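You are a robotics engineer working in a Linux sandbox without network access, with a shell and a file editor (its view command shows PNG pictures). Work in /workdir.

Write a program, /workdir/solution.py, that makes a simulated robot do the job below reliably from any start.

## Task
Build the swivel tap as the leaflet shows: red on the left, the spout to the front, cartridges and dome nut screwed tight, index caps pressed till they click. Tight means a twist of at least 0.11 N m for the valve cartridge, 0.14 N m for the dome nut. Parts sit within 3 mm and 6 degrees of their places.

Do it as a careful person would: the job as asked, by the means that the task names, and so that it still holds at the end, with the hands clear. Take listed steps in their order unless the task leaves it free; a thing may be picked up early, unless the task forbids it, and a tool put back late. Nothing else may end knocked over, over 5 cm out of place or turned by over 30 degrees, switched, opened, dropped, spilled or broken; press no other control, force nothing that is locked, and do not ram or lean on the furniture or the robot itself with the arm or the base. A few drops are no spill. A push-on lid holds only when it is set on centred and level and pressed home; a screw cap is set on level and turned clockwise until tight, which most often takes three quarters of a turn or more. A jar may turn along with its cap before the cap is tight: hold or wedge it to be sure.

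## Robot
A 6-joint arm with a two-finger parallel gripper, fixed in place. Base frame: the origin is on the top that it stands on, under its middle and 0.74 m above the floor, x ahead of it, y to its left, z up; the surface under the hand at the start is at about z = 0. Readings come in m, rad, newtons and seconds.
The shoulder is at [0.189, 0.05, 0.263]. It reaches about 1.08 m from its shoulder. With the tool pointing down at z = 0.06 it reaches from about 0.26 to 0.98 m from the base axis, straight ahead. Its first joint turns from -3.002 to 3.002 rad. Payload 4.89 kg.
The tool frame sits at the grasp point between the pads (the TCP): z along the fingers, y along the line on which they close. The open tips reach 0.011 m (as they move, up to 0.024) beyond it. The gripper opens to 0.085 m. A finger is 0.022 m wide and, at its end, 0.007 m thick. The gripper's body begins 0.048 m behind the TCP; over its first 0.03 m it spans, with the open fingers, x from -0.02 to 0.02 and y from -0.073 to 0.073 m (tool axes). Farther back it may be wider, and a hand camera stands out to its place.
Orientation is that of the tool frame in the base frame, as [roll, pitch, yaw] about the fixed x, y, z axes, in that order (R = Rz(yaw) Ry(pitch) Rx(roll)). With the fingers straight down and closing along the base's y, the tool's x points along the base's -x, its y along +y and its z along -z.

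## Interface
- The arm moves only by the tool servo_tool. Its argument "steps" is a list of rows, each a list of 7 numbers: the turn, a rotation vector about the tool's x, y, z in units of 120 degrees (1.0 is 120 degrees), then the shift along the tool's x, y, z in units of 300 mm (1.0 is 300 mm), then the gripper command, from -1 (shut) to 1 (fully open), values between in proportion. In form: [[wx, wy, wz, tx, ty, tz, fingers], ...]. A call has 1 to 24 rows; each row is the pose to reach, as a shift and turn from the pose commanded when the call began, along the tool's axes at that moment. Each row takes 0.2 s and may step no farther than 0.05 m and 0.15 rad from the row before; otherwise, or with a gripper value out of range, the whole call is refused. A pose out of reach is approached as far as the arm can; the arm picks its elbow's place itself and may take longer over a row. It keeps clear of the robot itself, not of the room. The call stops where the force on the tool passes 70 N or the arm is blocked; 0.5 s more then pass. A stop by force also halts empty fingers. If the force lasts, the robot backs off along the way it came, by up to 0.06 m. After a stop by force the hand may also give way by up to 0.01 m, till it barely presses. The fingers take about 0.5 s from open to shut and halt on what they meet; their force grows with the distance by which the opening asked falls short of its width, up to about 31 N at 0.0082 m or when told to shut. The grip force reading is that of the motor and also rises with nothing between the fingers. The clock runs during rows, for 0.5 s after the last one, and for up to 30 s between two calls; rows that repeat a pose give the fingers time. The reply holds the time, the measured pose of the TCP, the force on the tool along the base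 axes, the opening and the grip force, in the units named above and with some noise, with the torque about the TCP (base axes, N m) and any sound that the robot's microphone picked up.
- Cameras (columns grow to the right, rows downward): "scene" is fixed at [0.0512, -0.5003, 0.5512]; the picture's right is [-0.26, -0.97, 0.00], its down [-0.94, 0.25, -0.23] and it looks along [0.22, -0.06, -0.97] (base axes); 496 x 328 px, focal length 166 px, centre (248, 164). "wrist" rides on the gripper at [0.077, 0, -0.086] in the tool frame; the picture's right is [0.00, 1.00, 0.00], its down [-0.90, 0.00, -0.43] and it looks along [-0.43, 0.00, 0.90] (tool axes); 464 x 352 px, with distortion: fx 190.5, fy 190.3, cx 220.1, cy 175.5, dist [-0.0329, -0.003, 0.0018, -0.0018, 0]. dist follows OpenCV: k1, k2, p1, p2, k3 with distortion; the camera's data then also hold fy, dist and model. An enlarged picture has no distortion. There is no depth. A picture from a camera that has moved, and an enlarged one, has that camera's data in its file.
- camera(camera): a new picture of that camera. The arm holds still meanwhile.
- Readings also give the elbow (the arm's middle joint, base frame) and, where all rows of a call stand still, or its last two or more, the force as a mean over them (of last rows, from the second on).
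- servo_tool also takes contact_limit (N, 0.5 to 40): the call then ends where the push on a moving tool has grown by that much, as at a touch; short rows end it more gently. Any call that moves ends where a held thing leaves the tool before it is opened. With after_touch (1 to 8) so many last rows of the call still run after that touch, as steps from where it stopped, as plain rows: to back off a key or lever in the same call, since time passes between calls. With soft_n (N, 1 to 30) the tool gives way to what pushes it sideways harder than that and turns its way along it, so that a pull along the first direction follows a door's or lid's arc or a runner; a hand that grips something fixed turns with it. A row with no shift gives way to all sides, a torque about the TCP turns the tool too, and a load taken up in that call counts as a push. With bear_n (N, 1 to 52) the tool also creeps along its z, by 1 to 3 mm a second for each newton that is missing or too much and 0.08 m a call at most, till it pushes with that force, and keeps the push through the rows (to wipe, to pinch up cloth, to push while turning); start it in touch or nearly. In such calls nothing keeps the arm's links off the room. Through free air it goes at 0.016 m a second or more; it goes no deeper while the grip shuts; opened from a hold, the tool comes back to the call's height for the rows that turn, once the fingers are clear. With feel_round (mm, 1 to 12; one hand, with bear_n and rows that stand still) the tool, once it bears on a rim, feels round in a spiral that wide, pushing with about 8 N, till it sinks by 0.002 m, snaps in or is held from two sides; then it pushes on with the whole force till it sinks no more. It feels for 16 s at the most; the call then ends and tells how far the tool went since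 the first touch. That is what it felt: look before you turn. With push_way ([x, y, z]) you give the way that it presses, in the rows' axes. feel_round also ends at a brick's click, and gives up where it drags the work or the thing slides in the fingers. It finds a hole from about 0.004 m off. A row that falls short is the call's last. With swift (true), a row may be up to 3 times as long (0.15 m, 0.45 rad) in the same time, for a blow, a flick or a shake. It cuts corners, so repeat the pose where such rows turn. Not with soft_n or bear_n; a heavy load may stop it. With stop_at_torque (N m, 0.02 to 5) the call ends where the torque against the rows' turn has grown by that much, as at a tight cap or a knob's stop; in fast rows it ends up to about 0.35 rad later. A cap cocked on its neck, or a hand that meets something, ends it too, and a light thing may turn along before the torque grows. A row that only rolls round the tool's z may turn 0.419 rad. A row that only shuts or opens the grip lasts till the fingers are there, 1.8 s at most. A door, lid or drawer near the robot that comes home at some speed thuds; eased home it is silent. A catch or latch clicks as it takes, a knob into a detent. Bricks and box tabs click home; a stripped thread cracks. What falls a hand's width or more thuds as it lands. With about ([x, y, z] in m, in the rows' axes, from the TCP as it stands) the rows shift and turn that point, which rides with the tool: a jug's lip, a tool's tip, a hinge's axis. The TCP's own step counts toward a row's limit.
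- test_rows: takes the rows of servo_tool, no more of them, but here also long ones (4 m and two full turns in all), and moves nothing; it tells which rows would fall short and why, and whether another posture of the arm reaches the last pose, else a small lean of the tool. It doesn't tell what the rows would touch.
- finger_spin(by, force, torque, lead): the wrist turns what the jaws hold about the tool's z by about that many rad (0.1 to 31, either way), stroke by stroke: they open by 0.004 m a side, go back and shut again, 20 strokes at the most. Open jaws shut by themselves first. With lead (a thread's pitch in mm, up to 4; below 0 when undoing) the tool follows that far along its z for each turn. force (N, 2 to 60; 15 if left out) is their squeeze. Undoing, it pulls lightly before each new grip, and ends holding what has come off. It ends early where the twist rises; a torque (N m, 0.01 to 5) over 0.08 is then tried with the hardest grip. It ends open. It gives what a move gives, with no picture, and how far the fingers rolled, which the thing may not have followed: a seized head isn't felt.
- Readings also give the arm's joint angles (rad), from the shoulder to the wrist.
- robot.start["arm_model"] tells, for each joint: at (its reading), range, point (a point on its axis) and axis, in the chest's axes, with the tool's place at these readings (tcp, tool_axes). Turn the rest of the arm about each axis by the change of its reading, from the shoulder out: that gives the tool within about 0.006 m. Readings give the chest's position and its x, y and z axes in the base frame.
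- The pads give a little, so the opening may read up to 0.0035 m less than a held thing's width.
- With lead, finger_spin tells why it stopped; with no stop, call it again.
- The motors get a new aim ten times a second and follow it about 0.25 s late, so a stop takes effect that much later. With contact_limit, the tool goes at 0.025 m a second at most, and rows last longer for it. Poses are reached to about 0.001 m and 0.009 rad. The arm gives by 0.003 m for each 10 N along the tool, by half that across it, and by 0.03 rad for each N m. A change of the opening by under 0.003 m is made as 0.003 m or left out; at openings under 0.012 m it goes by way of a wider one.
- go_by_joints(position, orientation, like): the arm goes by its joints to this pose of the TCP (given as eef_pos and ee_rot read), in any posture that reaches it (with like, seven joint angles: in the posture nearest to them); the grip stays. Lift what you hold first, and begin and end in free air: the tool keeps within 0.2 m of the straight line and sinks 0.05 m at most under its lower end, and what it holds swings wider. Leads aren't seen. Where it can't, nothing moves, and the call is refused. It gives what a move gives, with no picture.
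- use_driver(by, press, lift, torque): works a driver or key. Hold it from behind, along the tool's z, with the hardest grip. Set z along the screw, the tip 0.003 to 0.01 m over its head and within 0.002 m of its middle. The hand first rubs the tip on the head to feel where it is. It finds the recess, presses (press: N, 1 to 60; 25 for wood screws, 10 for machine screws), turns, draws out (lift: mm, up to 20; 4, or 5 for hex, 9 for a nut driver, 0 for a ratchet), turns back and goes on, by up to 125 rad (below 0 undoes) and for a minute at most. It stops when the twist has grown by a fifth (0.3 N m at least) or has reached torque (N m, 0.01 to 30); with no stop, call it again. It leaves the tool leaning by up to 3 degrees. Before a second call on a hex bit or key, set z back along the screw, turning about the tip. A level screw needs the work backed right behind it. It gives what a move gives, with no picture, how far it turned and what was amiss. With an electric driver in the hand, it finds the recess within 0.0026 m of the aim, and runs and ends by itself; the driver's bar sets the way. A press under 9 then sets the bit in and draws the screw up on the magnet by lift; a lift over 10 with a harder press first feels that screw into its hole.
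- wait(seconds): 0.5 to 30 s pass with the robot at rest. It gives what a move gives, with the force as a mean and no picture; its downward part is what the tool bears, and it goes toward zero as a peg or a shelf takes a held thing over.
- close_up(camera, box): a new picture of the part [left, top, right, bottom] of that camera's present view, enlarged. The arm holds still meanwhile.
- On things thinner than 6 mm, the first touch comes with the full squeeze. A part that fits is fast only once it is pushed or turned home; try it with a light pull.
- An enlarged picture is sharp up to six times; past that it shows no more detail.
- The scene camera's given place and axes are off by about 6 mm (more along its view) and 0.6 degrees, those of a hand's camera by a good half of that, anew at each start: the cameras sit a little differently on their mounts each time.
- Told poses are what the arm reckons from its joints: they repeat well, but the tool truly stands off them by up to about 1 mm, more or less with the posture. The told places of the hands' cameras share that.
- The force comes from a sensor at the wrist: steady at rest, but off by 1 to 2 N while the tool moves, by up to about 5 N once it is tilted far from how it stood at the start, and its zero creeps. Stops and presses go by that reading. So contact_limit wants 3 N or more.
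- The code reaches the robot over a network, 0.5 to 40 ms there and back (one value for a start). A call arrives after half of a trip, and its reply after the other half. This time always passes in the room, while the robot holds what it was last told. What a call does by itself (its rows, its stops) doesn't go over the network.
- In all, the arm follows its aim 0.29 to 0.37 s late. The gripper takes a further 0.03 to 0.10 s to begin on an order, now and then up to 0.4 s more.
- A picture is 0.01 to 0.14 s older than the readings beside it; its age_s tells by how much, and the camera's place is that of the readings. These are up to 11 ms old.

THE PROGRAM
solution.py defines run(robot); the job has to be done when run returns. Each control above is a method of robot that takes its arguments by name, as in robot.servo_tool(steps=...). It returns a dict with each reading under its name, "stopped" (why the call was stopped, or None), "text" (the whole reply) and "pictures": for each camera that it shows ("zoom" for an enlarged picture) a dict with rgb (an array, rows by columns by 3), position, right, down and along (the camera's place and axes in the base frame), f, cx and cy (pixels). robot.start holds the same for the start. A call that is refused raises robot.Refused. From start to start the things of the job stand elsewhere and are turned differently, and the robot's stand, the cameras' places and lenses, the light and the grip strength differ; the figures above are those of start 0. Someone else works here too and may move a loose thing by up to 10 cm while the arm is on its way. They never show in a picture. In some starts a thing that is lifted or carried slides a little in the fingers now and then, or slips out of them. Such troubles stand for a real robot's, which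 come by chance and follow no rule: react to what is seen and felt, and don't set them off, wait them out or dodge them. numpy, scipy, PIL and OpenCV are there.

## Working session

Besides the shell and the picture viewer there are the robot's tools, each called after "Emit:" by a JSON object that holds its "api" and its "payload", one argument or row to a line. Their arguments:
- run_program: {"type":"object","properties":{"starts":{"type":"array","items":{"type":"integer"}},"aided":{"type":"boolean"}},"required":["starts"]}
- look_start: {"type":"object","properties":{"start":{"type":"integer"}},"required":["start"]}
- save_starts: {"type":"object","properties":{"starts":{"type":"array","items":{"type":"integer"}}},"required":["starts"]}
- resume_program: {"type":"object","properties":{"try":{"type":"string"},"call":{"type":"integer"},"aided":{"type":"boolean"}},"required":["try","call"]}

Start 0 reads:
t: 0.0
eef_pos: [0.3177, -0.2953, 0.3968]
ee_rot: [-3.14, 0.0, -3.14]
force: [0.0, 0.0, 0.0]
ft_torque: [0.0, 0.0, 0.0]
opening: 0.0851
grip_force: 0.1
joint angles: [-1.201, -0.293, 0.0, 1.944, 1.653, 1.573, -1.203]
elbow: [0.022, 0.1171, 0.67]
chest position: [-0.0, 0.0001, 0.2631]
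chest axes: [[1.0, -0.0002, 0.0], [0.0002, 1.0, 0.0], [0.0, 0.0, 1.0]]
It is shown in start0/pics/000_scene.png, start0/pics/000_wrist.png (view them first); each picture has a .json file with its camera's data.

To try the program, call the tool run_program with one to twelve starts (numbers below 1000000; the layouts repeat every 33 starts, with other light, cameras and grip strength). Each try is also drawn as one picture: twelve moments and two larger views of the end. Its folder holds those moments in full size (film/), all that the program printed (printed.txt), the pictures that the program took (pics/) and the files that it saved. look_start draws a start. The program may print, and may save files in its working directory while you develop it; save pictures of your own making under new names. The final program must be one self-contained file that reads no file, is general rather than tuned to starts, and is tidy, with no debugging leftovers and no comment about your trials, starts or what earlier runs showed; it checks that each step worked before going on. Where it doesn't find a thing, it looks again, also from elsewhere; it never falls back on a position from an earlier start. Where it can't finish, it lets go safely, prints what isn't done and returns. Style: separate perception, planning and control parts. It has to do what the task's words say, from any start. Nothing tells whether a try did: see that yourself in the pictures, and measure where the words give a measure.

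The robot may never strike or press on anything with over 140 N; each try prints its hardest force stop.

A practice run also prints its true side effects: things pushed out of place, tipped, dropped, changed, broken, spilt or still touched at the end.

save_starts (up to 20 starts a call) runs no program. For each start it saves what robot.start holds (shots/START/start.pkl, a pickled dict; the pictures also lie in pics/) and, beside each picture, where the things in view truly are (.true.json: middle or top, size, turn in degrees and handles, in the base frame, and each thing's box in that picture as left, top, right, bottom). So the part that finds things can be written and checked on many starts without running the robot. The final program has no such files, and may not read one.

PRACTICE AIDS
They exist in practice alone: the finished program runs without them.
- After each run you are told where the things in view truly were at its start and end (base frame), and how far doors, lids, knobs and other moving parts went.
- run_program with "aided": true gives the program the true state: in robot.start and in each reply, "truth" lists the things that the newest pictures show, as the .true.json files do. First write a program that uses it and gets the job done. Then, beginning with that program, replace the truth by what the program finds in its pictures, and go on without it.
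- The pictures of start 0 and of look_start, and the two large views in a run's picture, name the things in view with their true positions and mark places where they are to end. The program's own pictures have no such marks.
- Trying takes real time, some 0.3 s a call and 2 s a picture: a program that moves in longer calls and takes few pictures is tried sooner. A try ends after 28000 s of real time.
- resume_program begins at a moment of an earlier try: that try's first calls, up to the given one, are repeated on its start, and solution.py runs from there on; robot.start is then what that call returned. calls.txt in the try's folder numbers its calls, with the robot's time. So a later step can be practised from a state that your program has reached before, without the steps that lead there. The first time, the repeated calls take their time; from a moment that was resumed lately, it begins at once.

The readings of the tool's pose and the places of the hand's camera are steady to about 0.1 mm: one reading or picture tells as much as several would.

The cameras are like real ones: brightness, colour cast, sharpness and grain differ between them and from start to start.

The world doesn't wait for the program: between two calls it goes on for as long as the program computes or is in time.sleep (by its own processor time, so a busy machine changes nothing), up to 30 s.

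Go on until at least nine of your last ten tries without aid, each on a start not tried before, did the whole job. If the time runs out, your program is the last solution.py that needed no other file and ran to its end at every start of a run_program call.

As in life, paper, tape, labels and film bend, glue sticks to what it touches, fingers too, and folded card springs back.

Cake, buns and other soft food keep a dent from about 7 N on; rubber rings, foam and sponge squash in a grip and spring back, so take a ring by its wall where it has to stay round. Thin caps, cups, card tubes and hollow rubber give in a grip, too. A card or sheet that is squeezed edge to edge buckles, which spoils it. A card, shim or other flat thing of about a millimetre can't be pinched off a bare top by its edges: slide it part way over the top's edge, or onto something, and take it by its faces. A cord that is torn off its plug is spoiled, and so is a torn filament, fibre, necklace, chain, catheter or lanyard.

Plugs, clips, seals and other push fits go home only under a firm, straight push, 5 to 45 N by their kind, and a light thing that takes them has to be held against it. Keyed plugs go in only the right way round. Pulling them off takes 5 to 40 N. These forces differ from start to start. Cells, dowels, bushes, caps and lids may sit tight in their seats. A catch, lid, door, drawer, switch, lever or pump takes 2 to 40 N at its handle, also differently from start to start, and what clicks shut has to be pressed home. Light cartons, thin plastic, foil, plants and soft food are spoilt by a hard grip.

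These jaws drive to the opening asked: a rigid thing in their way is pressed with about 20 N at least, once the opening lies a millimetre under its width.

```bash
cd /workdir; ls -laR . | head -50; cat start0/pics/*.json; nproc; free -g; python3 -c "import cv2, numpy, scipy; print(cv2.__version__, numpy.__version__, scipy.__version__)"; python3 --version; pip list 2>/dev/null
```

```text
.:
total 16
drwxr-xr-x  4 agent agent 4096 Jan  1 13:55 .
drwxr-xr-x 22 root  root  4096 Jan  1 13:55 ..
drwxr-xr-x  2 agent agent 4096 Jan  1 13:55 pics
drwxr-xr-x  3 agent agent 4096 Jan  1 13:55 start0

./pics:
total 8
drwxr-xr-x 2 agent agent 4096 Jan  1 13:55 .
drwxr-xr-x 4 agent agent 4096 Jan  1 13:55 ..

./start0:
total 12
drwxr-xr-x 3 agent agent 4096 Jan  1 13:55 .
drwxr-xr-x 4 agent agent 4096 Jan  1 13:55 ..
drwxr-xr-x 2 agent agent 4096 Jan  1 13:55 pics

./start0/pics:
total 508
drwxr-xr-x 2 agent agent   4096 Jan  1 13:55 .
drwxr-xr-x 3 agent agent   4096 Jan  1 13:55 ..
-rw-r--r-- 1 agent agent    200 Jan  1  1970 000_scene.json
-rw-r--r-- 1 agent agent 273693 Jan  1  1970 000_scene.png
-rw-r--r-- 1 agent agent    270 Jan  1  1970 000_wrist.json
-rw-r--r-- 1 agent agent 226640 Jan  1  1970 000_wrist.png
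{"position": [0.0512, -0.5003, 0.5512], "right": [-0.2617, -0.9652, 0.0], "down": [-0.9399, 0.2548, -0.2273], "along": [0.2194, -0.0595, -0.9738], "f": 166.2, "cx": 248.0, "cy": 164.0, "age_s": 0.045}{"position": [0.241, -0.295, 0.483], "right": [-0.0019, 1.0, -0.0017], "down": [0.9028, 0.0024, 0.43], "along": [0.43, -0.0008, -0.9028], "f": 190.5, "cx": 220.1, "cy": 175.5, "fy": 190.3, "dist": [-0.0329, -0.003, 0.0018, -0.0018, 0], "model": "radial", "age_s": 0.022}2
               total        used        free      shared  buff/cache   available
Mem:               3           0           3           0           0           3
Swap:              0           0           0
4.12.0 2.3.5 1.16.1
Python 3.13.15
```

View /workdir/start0/pics/000_scene.png

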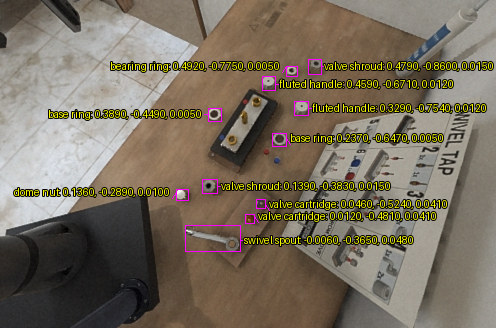

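View /workdir/start0/pics/000_wrist.png

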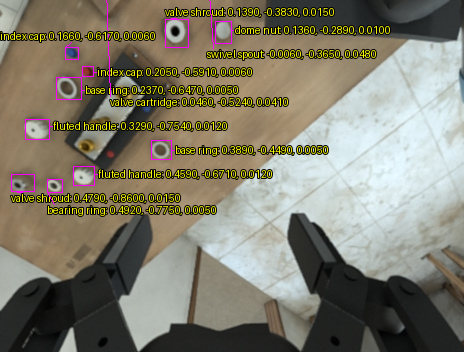

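Emit:
{"api": "save_starts", "payload": {
  "starts": [0,1,2,3,4,5,6,7,8,9,10,11,12,13,14,15,16,17,18,19]
}}

```text
shots/0: start.pkl, pics/000_scene.true.json, pics/000_wrist.true.json
shots/1: start.pkl, pics/000_scene.true.json, pics/000_wrist.true.json
shots/2: start.pkl, pics/000_scene.true.json, pics/000_wrist.true.json
shots/3: start.pkl, pics/000_scene.true.json, pics/000_wrist.true.json
shots/4: start.pkl, pics/000_scene.true.json, pics/000_wrist.true.json
shots/5: start.pkl, pics/000_scene.true.json, pics/000_wrist.true.json
shots/6: start.pkl, pics/000_scene.true.json, pics/000_wrist.true.json
shots/7: start.pkl, pics/000_scene.true.json, pics/000_wrist.true.json
shots/8: start.pkl, pics/000_scene.true.json, pics/000_wrist.true.json
shots/9: start.pkl, pics/000_scene.true.json, pics/000_wrist.true.json
shots/10: start.pkl, pics/000_scene.true.json, pics/000_wrist.true.json
shots/11: start.pkl, pics/000_scene.true.json, pics/000_wrist.true.json
shots/12: start.pkl, pics/000_scene.true.json, pics/000_wrist.true.json
shots/13: start.pkl, pics/000_scene.true.json, pics/000_wrist.true.json
shots/14: start.pkl, pics/000_scene.true.json, pics/000_wrist.true.json
shots/15: start.pkl, pics/000_scene.true.json, pics/000_wrist.true.json
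shots/16: start.pkl, pics/000_scene.true.json, pics/000_wrist.true.json
shots/17: start.pkl, pics/000_scene.true.json, pics/000_wrist.true.json
shots/18: start.pkl, pics/000_scene.true.json, pics/000_wrist.true.json
shots/19: start.pkl, pics/000_scene.true.json, pics/000_wrist.true.json
```

Emit:
{"api": "look_start", "payload": {
  "start": 1
}}

```text
t: 0.0
eef_pos: [0.4865, -0.0625, 0.3868]
ee_rot: [-3.14, 0.0, -3.14]
force: [0.0, 0.0, 0.0]
ft_torque: [0.0, 0.0, 0.0]
opening: 0.0852
grip_force: 0.1
joint angles: [-0.461, -0.187, 0.0, 1.89, 1.705, 1.573, -0.463]
elbow: [-0.008, 0.0412, 0.681]
chest position: [0.0, 0.0002, 0.263]
chest axes: [[1.0, 0.0004, 0.0], [-0.0004, 1.0, 0.0], [0.0, 0.0, 1.0]]
pictures: runs/002_start1/pics/000_scene.png, runs/002_start1/pics/000_wrist.png
```

```bash
cd /workdir; ls shots/0 shots/0/pics; cat shots/0/pics/000_scene.true.json; echo; cat shots/0/pics/000_wrist.true.json; python3 -c "
import pickle
d=pickle.load(open('shots/0/start.pkl','rb'))
for k,v in d.items():
    if k=='pictures':
        for c,p in v.items(): print(c,{a:(b if a!='rgb' else b.shape) for a,b in p.items()})
    else: print(k,':',v)
"
```

```text
shots/0:
pics
start.pkl

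shots/0/pics:
000_scene.json
000_scene.png
000_scene.true.json
000_wrist.json
000_wrist.png
000_wrist.true.json
{"time_s": 0.0, "things": [{"name": "base ring", "centre": [0.237, -0.647, 0.005], "size": [0.048, 0.048, 0.01], "yaw": 29.0, "tilt": 0, "foot_top_z": [0.0, 0.01], "box": [272, 133, 286, 146]}, {"name": "valve shroud", "centre": [0.479, -0.86, 0.015], "size": [0.042, 0.042, 0.03], "yaw": -99.0, "tilt": 0, "foot_top_z": [0.0, 0.03], "box": [308, 59, 321, 74]}, {"name": "fluted handle", "centre": [0.459, -0.671, 0.012], "size": [0.046, 0.046, 0.024], "yaw": -44.0, "tilt": 0, "foot_top_z": [0.0, 0.024], "box": [262, 76, 275, 90]}, {"name": "base ring", "centre": [0.389, -0.449, 0.005], "size": [0.048, 0.048, 0.01], "yaw": 71.0, "tilt": 0, "foot_top_z": [0.0, 0.01], "box": [208, 108, 221, 121]}, {"name": "valve shroud", "centre": [0.139, -0.383, 0.015], "size": [0.042, 0.042, 0.03], "yaw": 55.0, "tilt": 0, "foot_top_z": [0.0, 0.03], "box": [202, 179, 217, 193]}, {"name": "fluted handle", "centre": [0.329, -0.754, 0.012], "size": [0.046, 0.046, 0.024], "yaw": -54.0, "tilt": 0, "foot_top_z": [0.0, 0.024], "box": [294, 101, 308, 115]}, {"name": "bearing ring", "centre": [0.492, -0.775, 0.005], "size": [0.038, 0.038, 0.009], "yaw": 110.0, "tilt": 0, "foot_top_z": [0.0, 0.009], "box": [286, 66, 297, 76]}, {"name": "swivel spout", "centre": [-0.006, -0.365, 0.048], "size": [0.036, 0.159, 0.061], "yaw": 149.0, "tilt": 1, "foot_top_z": [0.015, 0.08], "box": [185, 225, 240, 251]}, {"name": "valve cartridge", "centre": [0.012, -0.481, 0.041], "size": [0.027, 0.027, 0.07], "yaw": 129.0, "tilt": 0, "foot_top_z": [0.006, 0.076], "box": [245, 214, 254, 223]}, {"name": "index cap", "centre": [0.205, -0.591, 0.006], "size": [0.019, 0.019, 0.013], "yaw": 172.0, "tilt": 0, "foot_top_z":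 [0.0, 0.013]}, {"name": "valve cartridge", "centre": [0.046, -0.524, 0.041], "size": [0.027, 0.027, 0.07], "yaw": 129.0, "tilt": 0, "foot_top_z": [0.006, 0.076], "box": [256, 199, 265, 208]}, {"name": "index cap", "centre": [0.166, -0.617, 0.006], "size": [0.019, 0.019, 0.013], "yaw": 118.0, "tilt": 0, "foot_top_z": [0.0, 0.013]}, {"name": "dome nut", "centre": [0.136, -0.289, 0.01], "size": [0.034, 0.034, 0.02], "yaw": -78.0, "tilt": 0, "foot_top_z": [0.0, 0.021], "box": [176, 189, 188, 200]}]}
{"time_s": 0.0, "things": [{"name": "base ring", "centre": [0.237, -0.647, 0.005], "size": [0.048, 0.048, 0.01], "yaw": 29.0, "tilt": 0, "foot_top_z": [0.0, 0.01], "box": [56, 77, 81, 99]}, {"name": "valve shroud", "centre": [0.479, -0.86, 0.015], "size": [0.042, 0.042, 0.03], "yaw": -99.0, "tilt": 0, "foot_top_z": [0.0, 0.03], "box": [11, 174, 34, 191]}, {"name": "fluted handle", "centre": [0.459, -0.671, 0.012], "size": [0.046, 0.046, 0.024], "yaw": -44.0, "tilt": 0, "foot_top_z": [0.0, 0.024], "box": [73, 166, 94, 185]}, {"name": "base ring", "centre": [0.389, -0.449, 0.005], "size": [0.048, 0.048, 0.01], "yaw": 71.0, "tilt": 0, "foot_top_z": [0.0, 0.01], "box": [151, 140, 171, 159]}, {"name": "valve shroud", "centre": [0.139, -0.383, 0.015], "size": [0.042, 0.042, 0.03], "yaw": 55.0, "tilt": 0, "foot_top_z": [0.0, 0.03], "box": [165, 19, 188, 47]}, {"name": "fluted handle", "centre": [0.329, -0.754, 0.012], "size": [0.046, 0.046, 0.024], "yaw": -54.0, "tilt": 0, "foot_top_z": [0.0, 0.024], "box": [25, 119, 49, 139]}, {"name": "bearing ring", "centre": [0.492, -0.775, 0.005], "size": [0.038, 0.038, 0.009], "yaw": 110.0, "tilt": 0, "foot_top_z": [0.0, 0.009], "box": [47, 179, 62, 192]}, {"name": "swivel spout", "centre": [-0.006, -0.365, 0.048], "size": [0.036, 0.159, 0.061],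 "yaw": 149.0, "tilt": 1, "foot_top_z": [0.015, 0.08], "box": [207, -40, 219, -34]}, {"name": "valve cartridge", "centre": [0.012, -0.481, 0.041], "size": [0.027, 0.027, 0.07], "yaw": 129.0, "tilt": 0, "foot_top_z": [0.006, 0.076]}, {"name": "index cap", "centre": [0.205, -0.591, 0.006], "size": [0.019, 0.019, 0.013], "yaw": 172.0, "tilt": 0, "foot_top_z": [0.0, 0.013], "box": [82, 66, 93, 76]}, {"name": "valve cartridge", "centre": [0.046, -0.524, 0.041], "size": [0.027, 0.027, 0.07], "yaw": 129.0, "tilt": 0, "foot_top_z": [0.006, 0.076], "box": [75, -37, 106, -11]}, {"name": "index cap", "centre": [0.166, -0.617, 0.006], "size": [0.019, 0.019, 0.013], "yaw": 118.0, "tilt": 0, "foot_top_z": [0.0, 0.013], "box": [65, 47, 78, 59]}, {"name": "dome nut", "centre": [0.136, -0.289, 0.01], "size": [0.034, 0.034, 0.02], "yaw": -78.0, "tilt": 0, "foot_top_z": [0.0, 0.021], "box": [215, 21, 231, 43]}]}stopped : None
text : t: 0.0
eef_pos: [0.3177, -0.2953, 0.3968]
ee_rot: [-3.14, 0.0, -3.14]
force: [0.0, 0.0, 0.0]
ft_torque: [0.0, 0.0, 0.0]
opening: 0.0851
grip_force: 0.1
joint angles: [-1.201, -0.293, 0.0, 1.944, 1.653, 1.573, -1.203]
elbow: [0.022, 0.1171, 0.67]
chest position: [-0.0, 0.0001, 0.2631]
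chest axes: [[1.0, -0.0002, 0.0], [0.0002, 1.0, 0.0], [0.0, 0.0, 1.0]]
t : 0.0
eef_pos : [0.3177, -0.2953, 0.3968]
ee_rot : [-3.14, 0.0, -3.14]
force : [0.0, 0.0, 0.0]
ft_torque : [0.0, 0.0, 0.0]
opening : 0.0851
grip_force : 0.1
joint angles : [-1.201, -0.293, 0.0, 1.944, 1.653, 1.573, -1.203]
elbow : [0.022, 0.1171, 0.67]
chest position : [-0.0, 0.0001, 0.2631]
chest axes : [[1.0, -0.0002, 0.0], [0.0002, 1.0, 0.0], [0.0, 0.0, 1.0]]
scene {'position': array([ 0.0512, -0.5003,  0.5512]), 'right': array([-0.2617, -0.9652,  0.    ]), 'down': array([-0.9399,  0.2548, -0.2273]), 'along': array([ 0.2194, -0.0595, -0.9738]), 'f': 166.2, 'cx': 248.0, 'cy': 164.0, 'age_s': 0.045, 'rgb': (328, 496, 3)}
wrist {'position': array([ 0.241, -0.295,  0.483]), 'right': array([-0.0019,  1.    , -0.0017]), 'down': array([0.9028, 0.0024, 0.43  ]), 'along': array([ 4.300e-01, -8.000e-04, -9.028e-01]), 'f': 190.5, 'cx': 220.1, 'cy': 175.5, 'fy': 190.3, 'dist': array([-0.0329, -0.003 ,  0.0018, -0.0018,  0.    ]), 'model': 'radial', 'age_s': 0.022, 'rgb': (352, 464, 3)}
arm_model : {'at': [-1.20148, -0.29304, 0.0, 1.94342, 1.65195, 1.57184, -1.20306], 'range': [[-2.96706, 2.96706], [-1.65806, 1.95477], [0.0, 0.0], [0.03491, 2.86234], [-1.15192, 4.76475], [-2.96706, 2.96706], [-3.05433, 3.05433]], 'point': [[0.06, 0.0, 0.0], [0.1887, 0.0498, 0.0], [0.1887, 0.0498, 0.0], [0.0222, 0.117, 0.4069], [0.1633, -0.2474, 0.3757], [0.2817, -0.2016, 0.3757], [0.3177, -0.295, 0.2759]], 'axis': [[0.0, 0.0, 1.0], [0.9326, 0.3609, 0.0], [0.0, 0.0, 0.0], [0.9326, 0.3609, 0.0], [-0.9326, -0.3609, 0.0], [-0.3609, 0.9326, -0.0015], [-0.0004, -0.0017, -1.0]], 'slides': [False, False, False, False, False, False, False], 'tcp': [0.3177, -0.2953, 0.1338], 'tool_axes': [[-1.0, -0.0015, 0.0004], [-0.0015, 1.0, -0.0017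], [-0.0004, -0.0017, -1.0]]}
```

View /workdir/runs/002_start1/pics/000_scene.png

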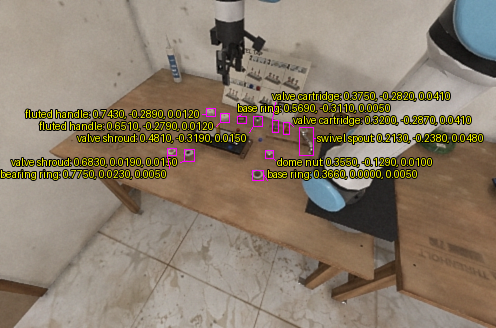

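```bash
cd /workdir; mkdir -p tmp; python3 -c "
import pickle, numpy as np, cv2
for cam in ['scene','wrist']:
  for b in range(2):
    ims=[]
    for s in range(b*9,b*9+9):
        d=pickle.load(open(f'shots/{s}/start.pkl','rb'))
        p=d['pictures'][cam]
        im=p['rgb'][:,:,::-1].copy()
        print(s,cam,im.shape,np.round(p['position'],3),p['f'],d['eef_pos'],d['ee_rot'],d['chest position'])
        im=cv2.resize(im,(600,420),interpolation=cv2.INTER_CUBIC)
        cv2.putText(im,str(s),(5,25),0,1,(0,255,255),2)
        ims.append(im)
    cv2.imwrite(f'tmp/m_{cam}{b}.png',np.vstack([np.hstack(ims[i*3:i*3+3]) for i in range(3)]))
"
```

```text
0 scene (328, 496, 3) [ 0.051 -0.5    0.551] 166.2 [0.3177, -0.2953, 0.3968] [-3.14, 0.0, -3.14] [-0.0, 0.0001, 0.2631]
1 scene (328, 496, 3) [0.221 0.497 0.713] 206.4 [0.4865, -0.0625, 0.3868] [-3.14, 0.0, -3.14] [0.0, 0.0002, 0.263]
2 scene (328, 496, 3) [ 0.054 -0.498  0.554] 249.5 [0.4897, -0.2052, 0.3411] [3.142, 0.0, 3.141] [-0.0006, -0.0001, 0.2631]
3 scene (328, 496, 3) [ 0.399 -0.497  0.712] 186.3 [0.2761, -0.3604, 0.4028] [3.141, 0.0, 3.14] [-0.0, 0.0007, 0.2631]
4 scene (328, 496, 3) [ 0.222 -0.496  0.553] 166.2 [0.5382, -0.1119, 0.401] [-3.141, 0.0, -3.142] [0.0001, -0.0002, 0.2631]
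5 scene (328, 496, 3) [0.051 0.5   0.711] 185.3 [0.3057, 0.3326, 0.3328] [3.142, 0.0, -3.142] [-0.0, -0.0001, 0.263]
6 scene (328, 496, 3) [0.401 0.646 0.713] 199.0 [0.5107, -0.1452, 0.3066] [-3.141, 0.0, -3.142] [0.0001, -0.0001, 0.2628]
7 scene (328, 496, 3) [ 0.4   -0.496  0.713] 236.0 [0.6104, 0.1692, 0.3126] [-3.142, 0.002, -3.141] [0.0001, 0.0001, 0.263]
8 scene (328, 496, 3) [ 0.222 -0.497  0.712] 256.8 [0.4613, -0.1851, 0.335] [-3.142, 0.0, 3.14] [0.0, 0.0003, 0.263]
9 scene (328, 496, 3) [0.399 0.495 0.554] 224.6 [0.5834, -0.1744, 0.325] [3.142, 0.0, 3.14] [0.0002, 0.0001, 0.2629]
10 scene (328, 496, 3) [ 0.397 -0.649  0.712] 186.4 [-0.1954, -0.7508, 0.353] [-3.141, 0.0, 3.14] [0.0, -0.0001, 0.2632]
11 scene (328, 496, 3) [ 0.053 -0.498  0.553] 241.0 [0.3981, -0.4996, 0.3114] [-3.14, 0.0, -3.14] [0.0001, 0.0, 0.2628]
12 scene (328, 496, 3) [ 0.053 -0.497  0.553] 229.4 [0.4458, -0.378, 0.3019] [-3.14, 0.0, -3.141] [-0.0, 0.0, 0.263]
13 scene (328, 496, 3) [0.051 0.496 0.713] 228.6 [0.3833, 0.3531, 0.3947] [3.141, 0.0, -3.14] [0.0001, 0.0001, 0.2631]
14 scene (328, 496, 3) [ 0.053 -0.5    0.712] 235.0 [0.5376, -0.2795, 0.3593] [3.141, -0.002, -3.14] [-0.0, 0.0001, 0.263]
15 scene (328, 496, 3) [ 0.222 -0.65   0.712] 166.2 [0.5403, -0.2517, 0.3072] [-3.141, 0.002, -3.142] [0.0, 0.0, 0.2629]
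16 scene (328, 496, 3) [ 0.052 -0.497  0.713] 205.9 [0.4044, -0.18, 0.3916] [-3.14, -0.002, -3.141] [0.0002, 0.0001, 0.263]
17 scene (328, 496, 3) [ 0.223 -0.498  0.552] 207.8 [0.5436, -0.2289, 0.3077] [3.141, 0.002, 3.142] [-0.0001, 0.0002, 0.2629]
0 wrist (352, 464, 3) [ 0.241 -0.295  0.483] 190.5 [0.3177, -0.2953, 0.3968] [-3.14, 0.0, -3.14] [-0.0, 0.0001, 0.2631]
1 wrist (352, 464, 3) [ 0.41  -0.063  0.473] 190.5 [0.4865, -0.0625, 0.3868] [-3.14, 0.0, -3.14] [0.0, 0.0002, 0.263]
2 wrist (352, 464, 3) [ 0.413 -0.205  0.428] 190.5 [0.4897, -0.2052, 0.3411] [3.142, 0.0, 3.141] [-0.0006, -0.0001, 0.2631]
3 wrist (352, 464, 3) [ 0.199 -0.36   0.489] 190.5 [0.2761, -0.3604, 0.4028] [3.141, 0.0, 3.14] [-0.0, 0.0007, 0.2631]
4 wrist (352, 464, 3) [ 0.46  -0.112  0.486] 190.5 [0.5382, -0.1119, 0.401] [-3.141, 0.0, -3.142] [0.0001, -0.0002, 0.2631]
5 wrist (352, 464, 3) [0.229 0.333 0.419] 190.5 [0.3057, 0.3326, 0.3328] [3.142, 0.0, -3.142] [-0.0, -0.0001, 0.263]
6 wrist (352, 464, 3) [ 0.434 -0.146  0.393] 190.5 [0.5107, -0.1452, 0.3066] [-3.141, 0.0, -3.142] [0.0001, -0.0001, 0.2628]
7 wrist (352, 464, 3) [0.534 0.169 0.399] 190.5 [0.6104, 0.1692, 0.3126] [-3.142, 0.002, -3.141] [0.0001, 0.0001, 0.263]
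8 wrist (352, 464, 3) [ 0.385 -0.185  0.421] 190.5 [0.4613, -0.1851, 0.335] [-3.142, 0.0, 3.14] [0.0, 0.0003, 0.263]
9 wrist (352, 464, 3) [ 0.506 -0.174  0.411] 190.5 [0.5834, -0.1744, 0.325] [3.142, 0.0, 3.14] [0.0002, 0.0001, 0.2629]
10 wrist (352, 464, 3) [-0.272 -0.75   0.439] 190.5 [-0.1954, -0.7508, 0.353] [-3.141, 0.0, 3.14] [0.0, -0.0001, 0.2632]
11 wrist (352, 464, 3) [ 0.322 -0.5    0.397] 190.5 [0.3981, -0.4996, 0.3114] [-3.14, 0.0, -3.14] [0.0001, 0.0, 0.2628]
12 wrist (352, 464, 3) [ 0.369 -0.377  0.388] 190.5 [0.4458, -0.378, 0.3019] [-3.14, 0.0, -3.141] [-0.0, 0.0, 0.263]
13 wrist (352, 464, 3) [0.306 0.353 0.481] 190.5 [0.3833, 0.3531, 0.3947] [3.141, 0.0, -3.14] [0.0001, 0.0001, 0.2631]
14 wrist (352, 464, 3) [ 0.461 -0.28   0.446] 190.5 [0.5376, -0.2795, 0.3593] [3.141, -0.002, -3.14] [-0.0, 0.0001, 0.263]
15 wrist (352, 464, 3) [ 0.464 -0.252  0.393] 190.5 [0.5403, -0.2517, 0.3072] [-3.141, 0.002, -3.142] [0.0, 0.0, 0.2629]
16 wrist (352, 464, 3) [ 0.328 -0.18   0.478] 190.5 [0.4044, -0.18, 0.3916] [-3.14, -0.002, -3.141] [0.0002, 0.0001, 0.263]
17 wrist (352, 464, 3) [ 0.466 -0.229  0.394] 190.5 [0.5436, -0.2289, 0.3077] [3.141, 0.002, 3.142] [-0.0001, 0.0002, 0.2629]
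```

View /workdir/tmp/m_scene0.png

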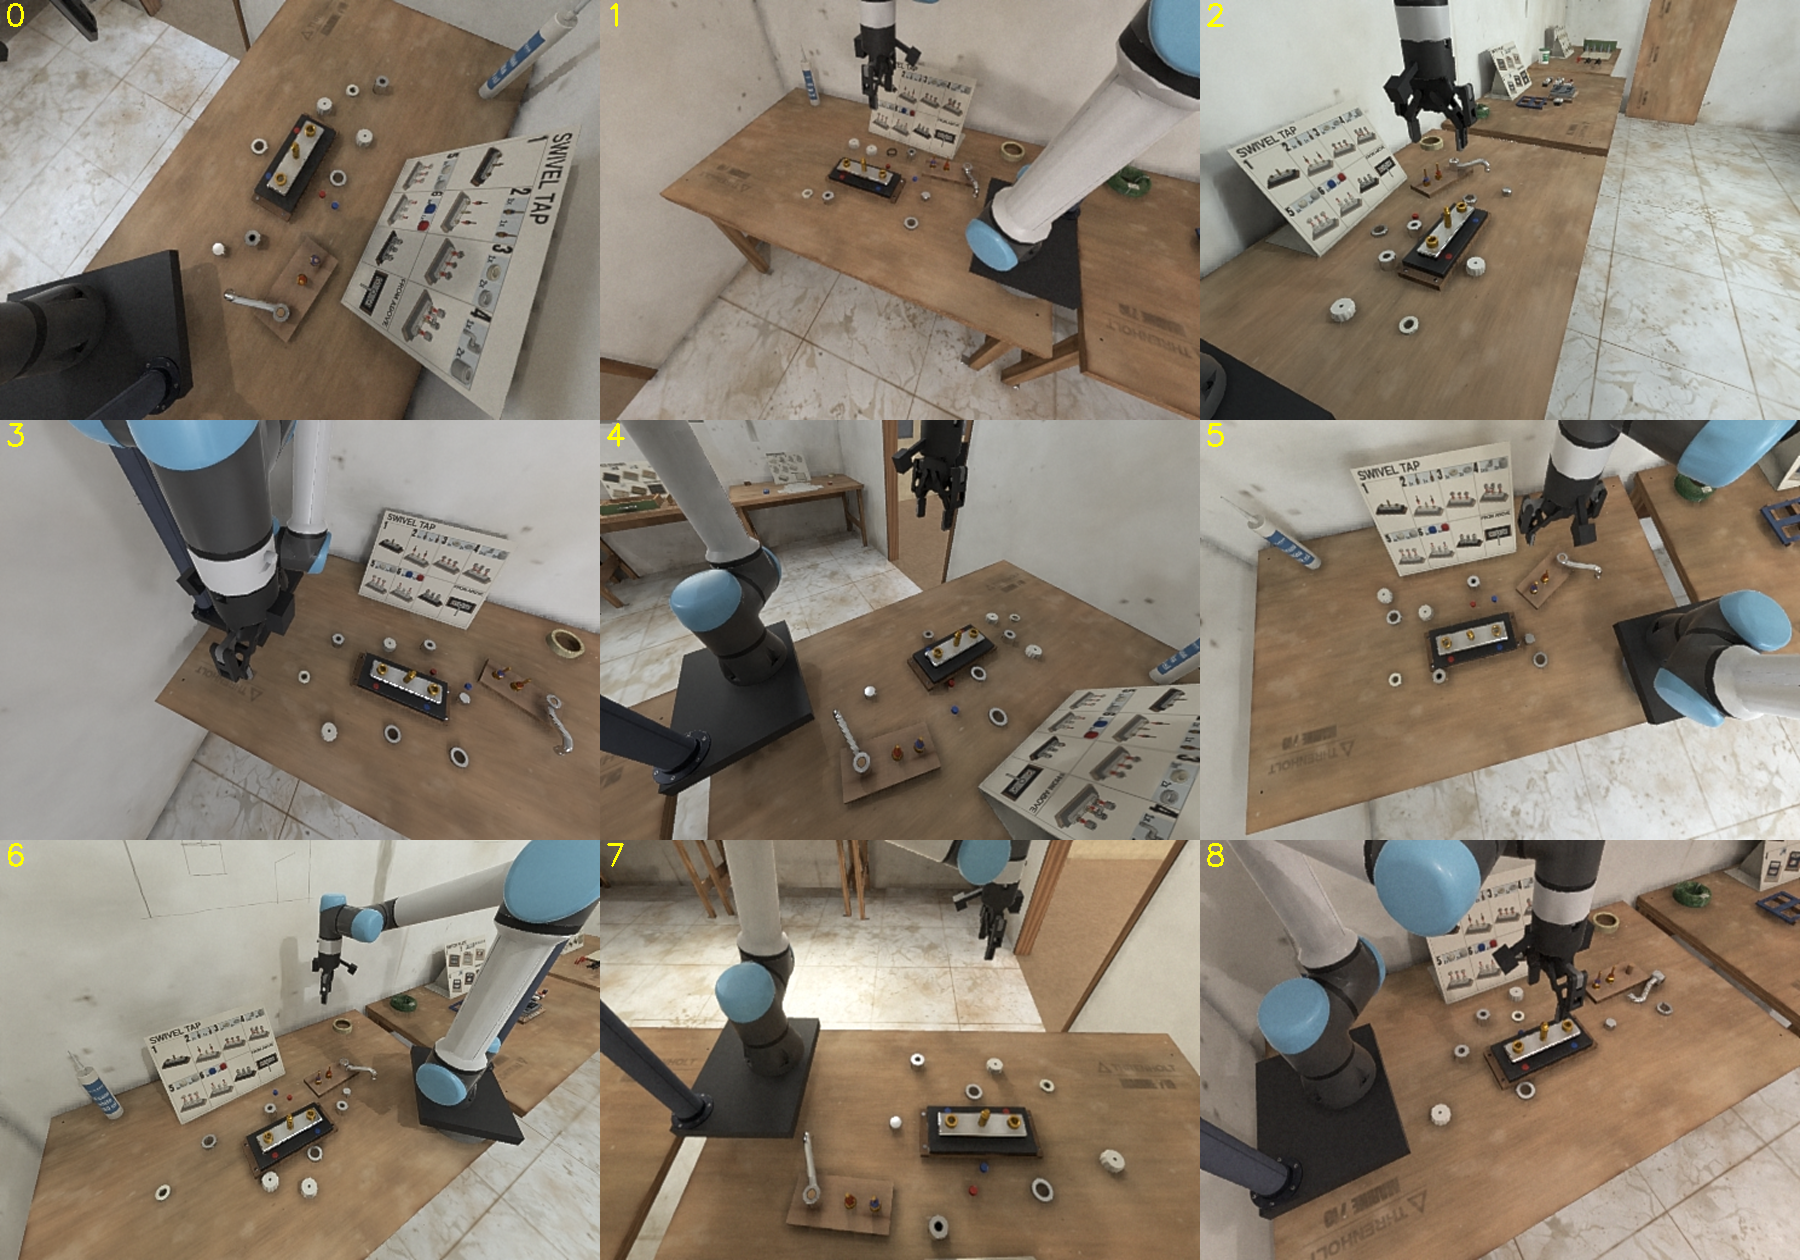

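View /workdir/tmp/m_wrist0.png

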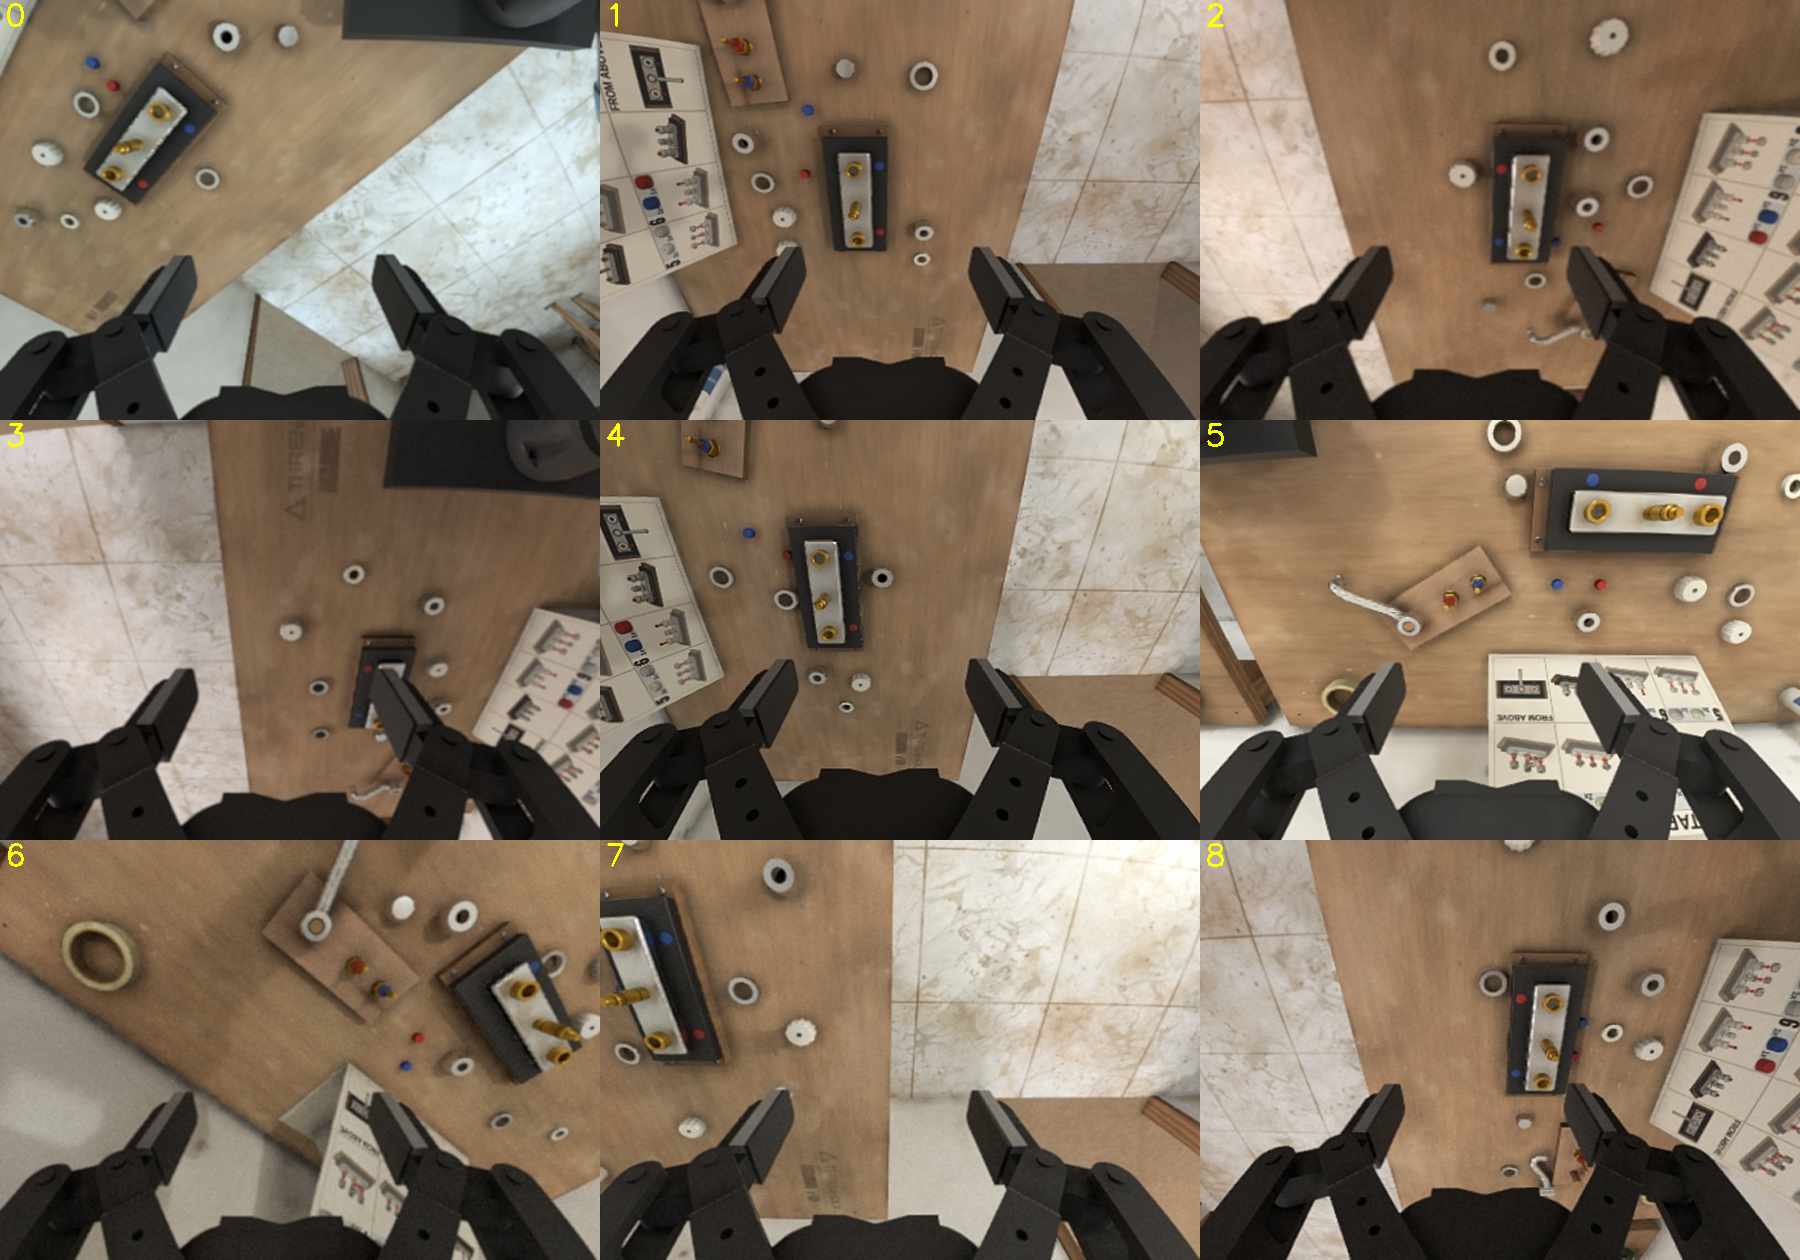

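```bash
cd /workdir; cat > solution.py <<'EOF'
import numpy as np, cv2
def run(robot):
    def show(r):
        print({k:v for k,v in r.items() if k not in('pictures','text')})
        print(r['text'])
        for c,p in r['pictures'].items(): print(c,{a:(b if a!='rgb' else b.shape) for a,b in p.items()})
    print(robot.start.get('truth'))
    print([a for a in dir(robot)])
    r=robot.close_up(camera='scene',box=[285,10,430,130]); show(r)
    for box in ([290,25,360,85],[340,15,420,75],[300,70,370,130],[350,60,430,120],[345,145,440,200],[420,85,500,150]):
        r=robot.close_up(camera='scene',box=[min(b,496) for b in [box[0]-205,box[1],box[2]-205,box[3]]] )
    r=robot.camera(camera='wrist'); show(r)
    r=robot.close_up(camera='wrist',box=[250,20,420,120]); show(r)
    r=robot.close_up(camera='wrist',box=[90,100,250,200]); show(r)
    r=robot.servo_tool(steps=[[0,0,0,0,0,0.01,1]]); show(r)
    r=robot.test_rows(steps=[[0,0,0,0,0,0.5,1]]); print(r)
EOF
```

```text
(no output)
```

Emit:
{"api": "run_program", "payload": {
  "starts": [5],
  "aided": true
}}

```text
start 5: the program ran to its end; ended at 1 s after 12 calls; force stops 0; side effects: none; picture: runs/003_start5/film.png
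truly, at the start (base frame, m): base ring middle [0.113, 0.356, 0.005], turned 105.0 degrees; valve shroud middle [0.137, 0.67, 0.015], turned 118.0 degrees; fluted handle middle [0.432, 0.811, 0.012], turned -98.0 degrees; base ring middle [0.355, 0.792, 0.005], turned -119.0 degrees; valve shroud middle [0.404, 0.509, 0.015], turned 26.0 degrees; fluted handle middle [0.343, 0.684, 0.012], turned 37.0 degrees; bearing ring middle [0.162, 0.81, 0.005], turned 152.0 degrees; swivel spout middle [0.364, 0.155, 0.048], turned -37.0 degrees; valve cartridge middle [0.359, 0.272, 0.041], turned -58.0 degrees; index cap middle [0.338, 0.527, 0.006], turned -71.0 degrees; valve cartridge middle [0.33, 0.318, 0.041], turned -58.0 degrees; index cap middle [0.338, 0.453, 0.006], turned -82.0 degrees; dome nut middle [0.181, 0.373, 0.01], turned -126.0 degrees; peg stand middle [0.37, 0.255, 0.027], turned -58.0 degrees; leaflet middle [0.588, 0.545, 0.133], turned -91.0 degrees
truly, at the end (base frame, m): base ring middle [0.113, 0.356, 0.005], turned 105.0 degrees; valve shroud middle [0.137, 0.67, 0.015], turned 118.0 degrees; fluted handle middle [0.432, 0.811, 0.012], turned -98.0 degrees; base ring middle [0.355, 0.792, 0.005], turned -119.0 degrees; valve shroud middle [0.404, 0.509, 0.015], turned 26.0 degrees; fluted handle middle [0.343, 0.684, 0.012], turned 37.0 degrees; bearing ring middle [0.162, 0.81, 0.005], turned 152.0 degrees; swivel spout middle [0.364, 0.155, 0.048], turned -37.0 degrees; valve cartridge middle [0.359, 0.272, 0.041], turned -58.0 degrees; index cap middle [0.338, 0.527, 0.006], turned -71.0 degrees; valve cartridge middle [0.33, 0.318, 0.041], turned -58.0 degrees; index cap middle [0.338, 0.453, 0.006], turned -82.0 degrees; dome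 nut middle [0.181, 0.373, 0.01], turned -126.0 degrees; peg stand middle [0.37, 0.255, 0.027], turned -58.0 degrees; leaflet middle [0.588, 0.545, 0.133], turned -91.0 degrees
0851
grip_force: 0.0
joint angles: [0.606, -0.202, 0.0, 2.051, 1.848, 1.571, 0.606]
elbow: [-0.015, -0.0429, 0.6789]
joints allow a turn about the tool's z of: [2.443, -3.665]
chest position: [-0.0, -0.0001, 0.263]
chest axes: [[1.0, 0.0, 0.0], [0.0, 1.0, 0.0], [0.0, 0.0, 1.0]]
{'stopped': None, 'text': 'every row is in reach', 'every row is in reach': '', 'truth': [{'name': 'base ring', 'centre': [0.113, 0.356, 0.005], 'size': [0.048, 0.048, 0.01], 'yaw': 105.0, 'tilt': 0, 'foot_top_z': [0.0, 0.01]}, {'name': 'valve shroud', 'centre': [0.137, 0.67, 0.015], 'size': [0.042, 0.042, 0.03], 'yaw': 118.0, 'tilt': 0, 'foot_top_z': [0.0, 0.03]}, {'name': 'fluted handle', 'centre': [0.432, 0.811, 0.012], 'size': [0.046, 0.046, 0.024], 'yaw': -98.0, 'tilt': 0, 'foot_top_z': [0.0, 0.024]}, {'name': 'base ring', 'centre': [0.355, 0.792, 0.005], 'size': [0.048, 0.048, 0.01], 'yaw': -119.0, 'tilt': 0, 'foot_top_z': [0.0, 0.01]}, {'name': 'valve shroud', 'centre': [0.404, 0.509, 0.015], 'size': [0.042, 0.042, 0.03], 'yaw': 26.0, 'tilt': 0, 'foot_top_z': [0.0, 0.03]}, {'name': 'fluted handle', 'centre': [0.343, 0.684, 0.012], 'size': [0.046, 0.046, 0.024], 'yaw': 37.0, 'tilt': 0, 'foot_top_z': [0.0, 0.024]}, {'name': 'bearing ring', 'centre': [0.162, 0.81, 0.005], 'size': [0.038, 0.038, 0.009], 'yaw': 152.0, 'tilt': 0, 'foot_top_z': [0.0, 0.009]}, {'name': 'swivel spout', 'centre': [0.364, 0.155, 0.048], 'size': [0.036, 0.159, 0.061], 'yaw': -37.0, 'tilt': 1, 'foot_top_z': [0.015, 0.08]}, {'name': 'valve cartridge', 'centre': [0.359, 0.272, 0.041], 'size': [0.027, 0.027, 0.07], 'yaw': -58.0, 'tilt': 0, 'foot_top_z':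 [0.006, 0.076]}, {'name': 'index cap', 'centre': [0.338, 0.527, 0.006], 'size': [0.019, 0.019, 0.013], 'yaw': -71.0, 'tilt': 0, 'foot_top_z': [0.0, 0.013]}, {'name': 'valve cartridge', 'centre': [0.33, 0.318, 0.041], 'size': [0.027, 0.027, 0.07], 'yaw': -58.0, 'tilt': 0, 'foot_top_z': [0.006, 0.076]}, {'name': 'index cap', 'centre': [0.338, 0.453, 0.006], 'size': [0.019, 0.019, 0.013], 'yaw': -82.0, 'tilt': 0, 'foot_top_z': [0.0, 0.013]}, {'name': 'dome nut', 'centre': [0.181, 0.373, 0.01], 'size': [0.034, 0.034, 0.02], 'yaw': -126.0, 'tilt': 0, 'foot_top_z': [0.0, 0.021]}, {'name': 'peg stand', 'centre': [0.37, 0.255, 0.027], 'size': [0.22, 0.1, 0.053], 'yaw': -58.0, 'tilt': 0, 'foot_top_z': [0.0, 0.053]}, {'name': 'leaflet', 'centre': [0.588, 0.545, 0.133], 'size': [0.42, 0.193, 0.265], 'yaw': -91.0, 'tilt': 0, 'foot_top_z': [0.0, 0.265]}], 'pictures': {}}
```

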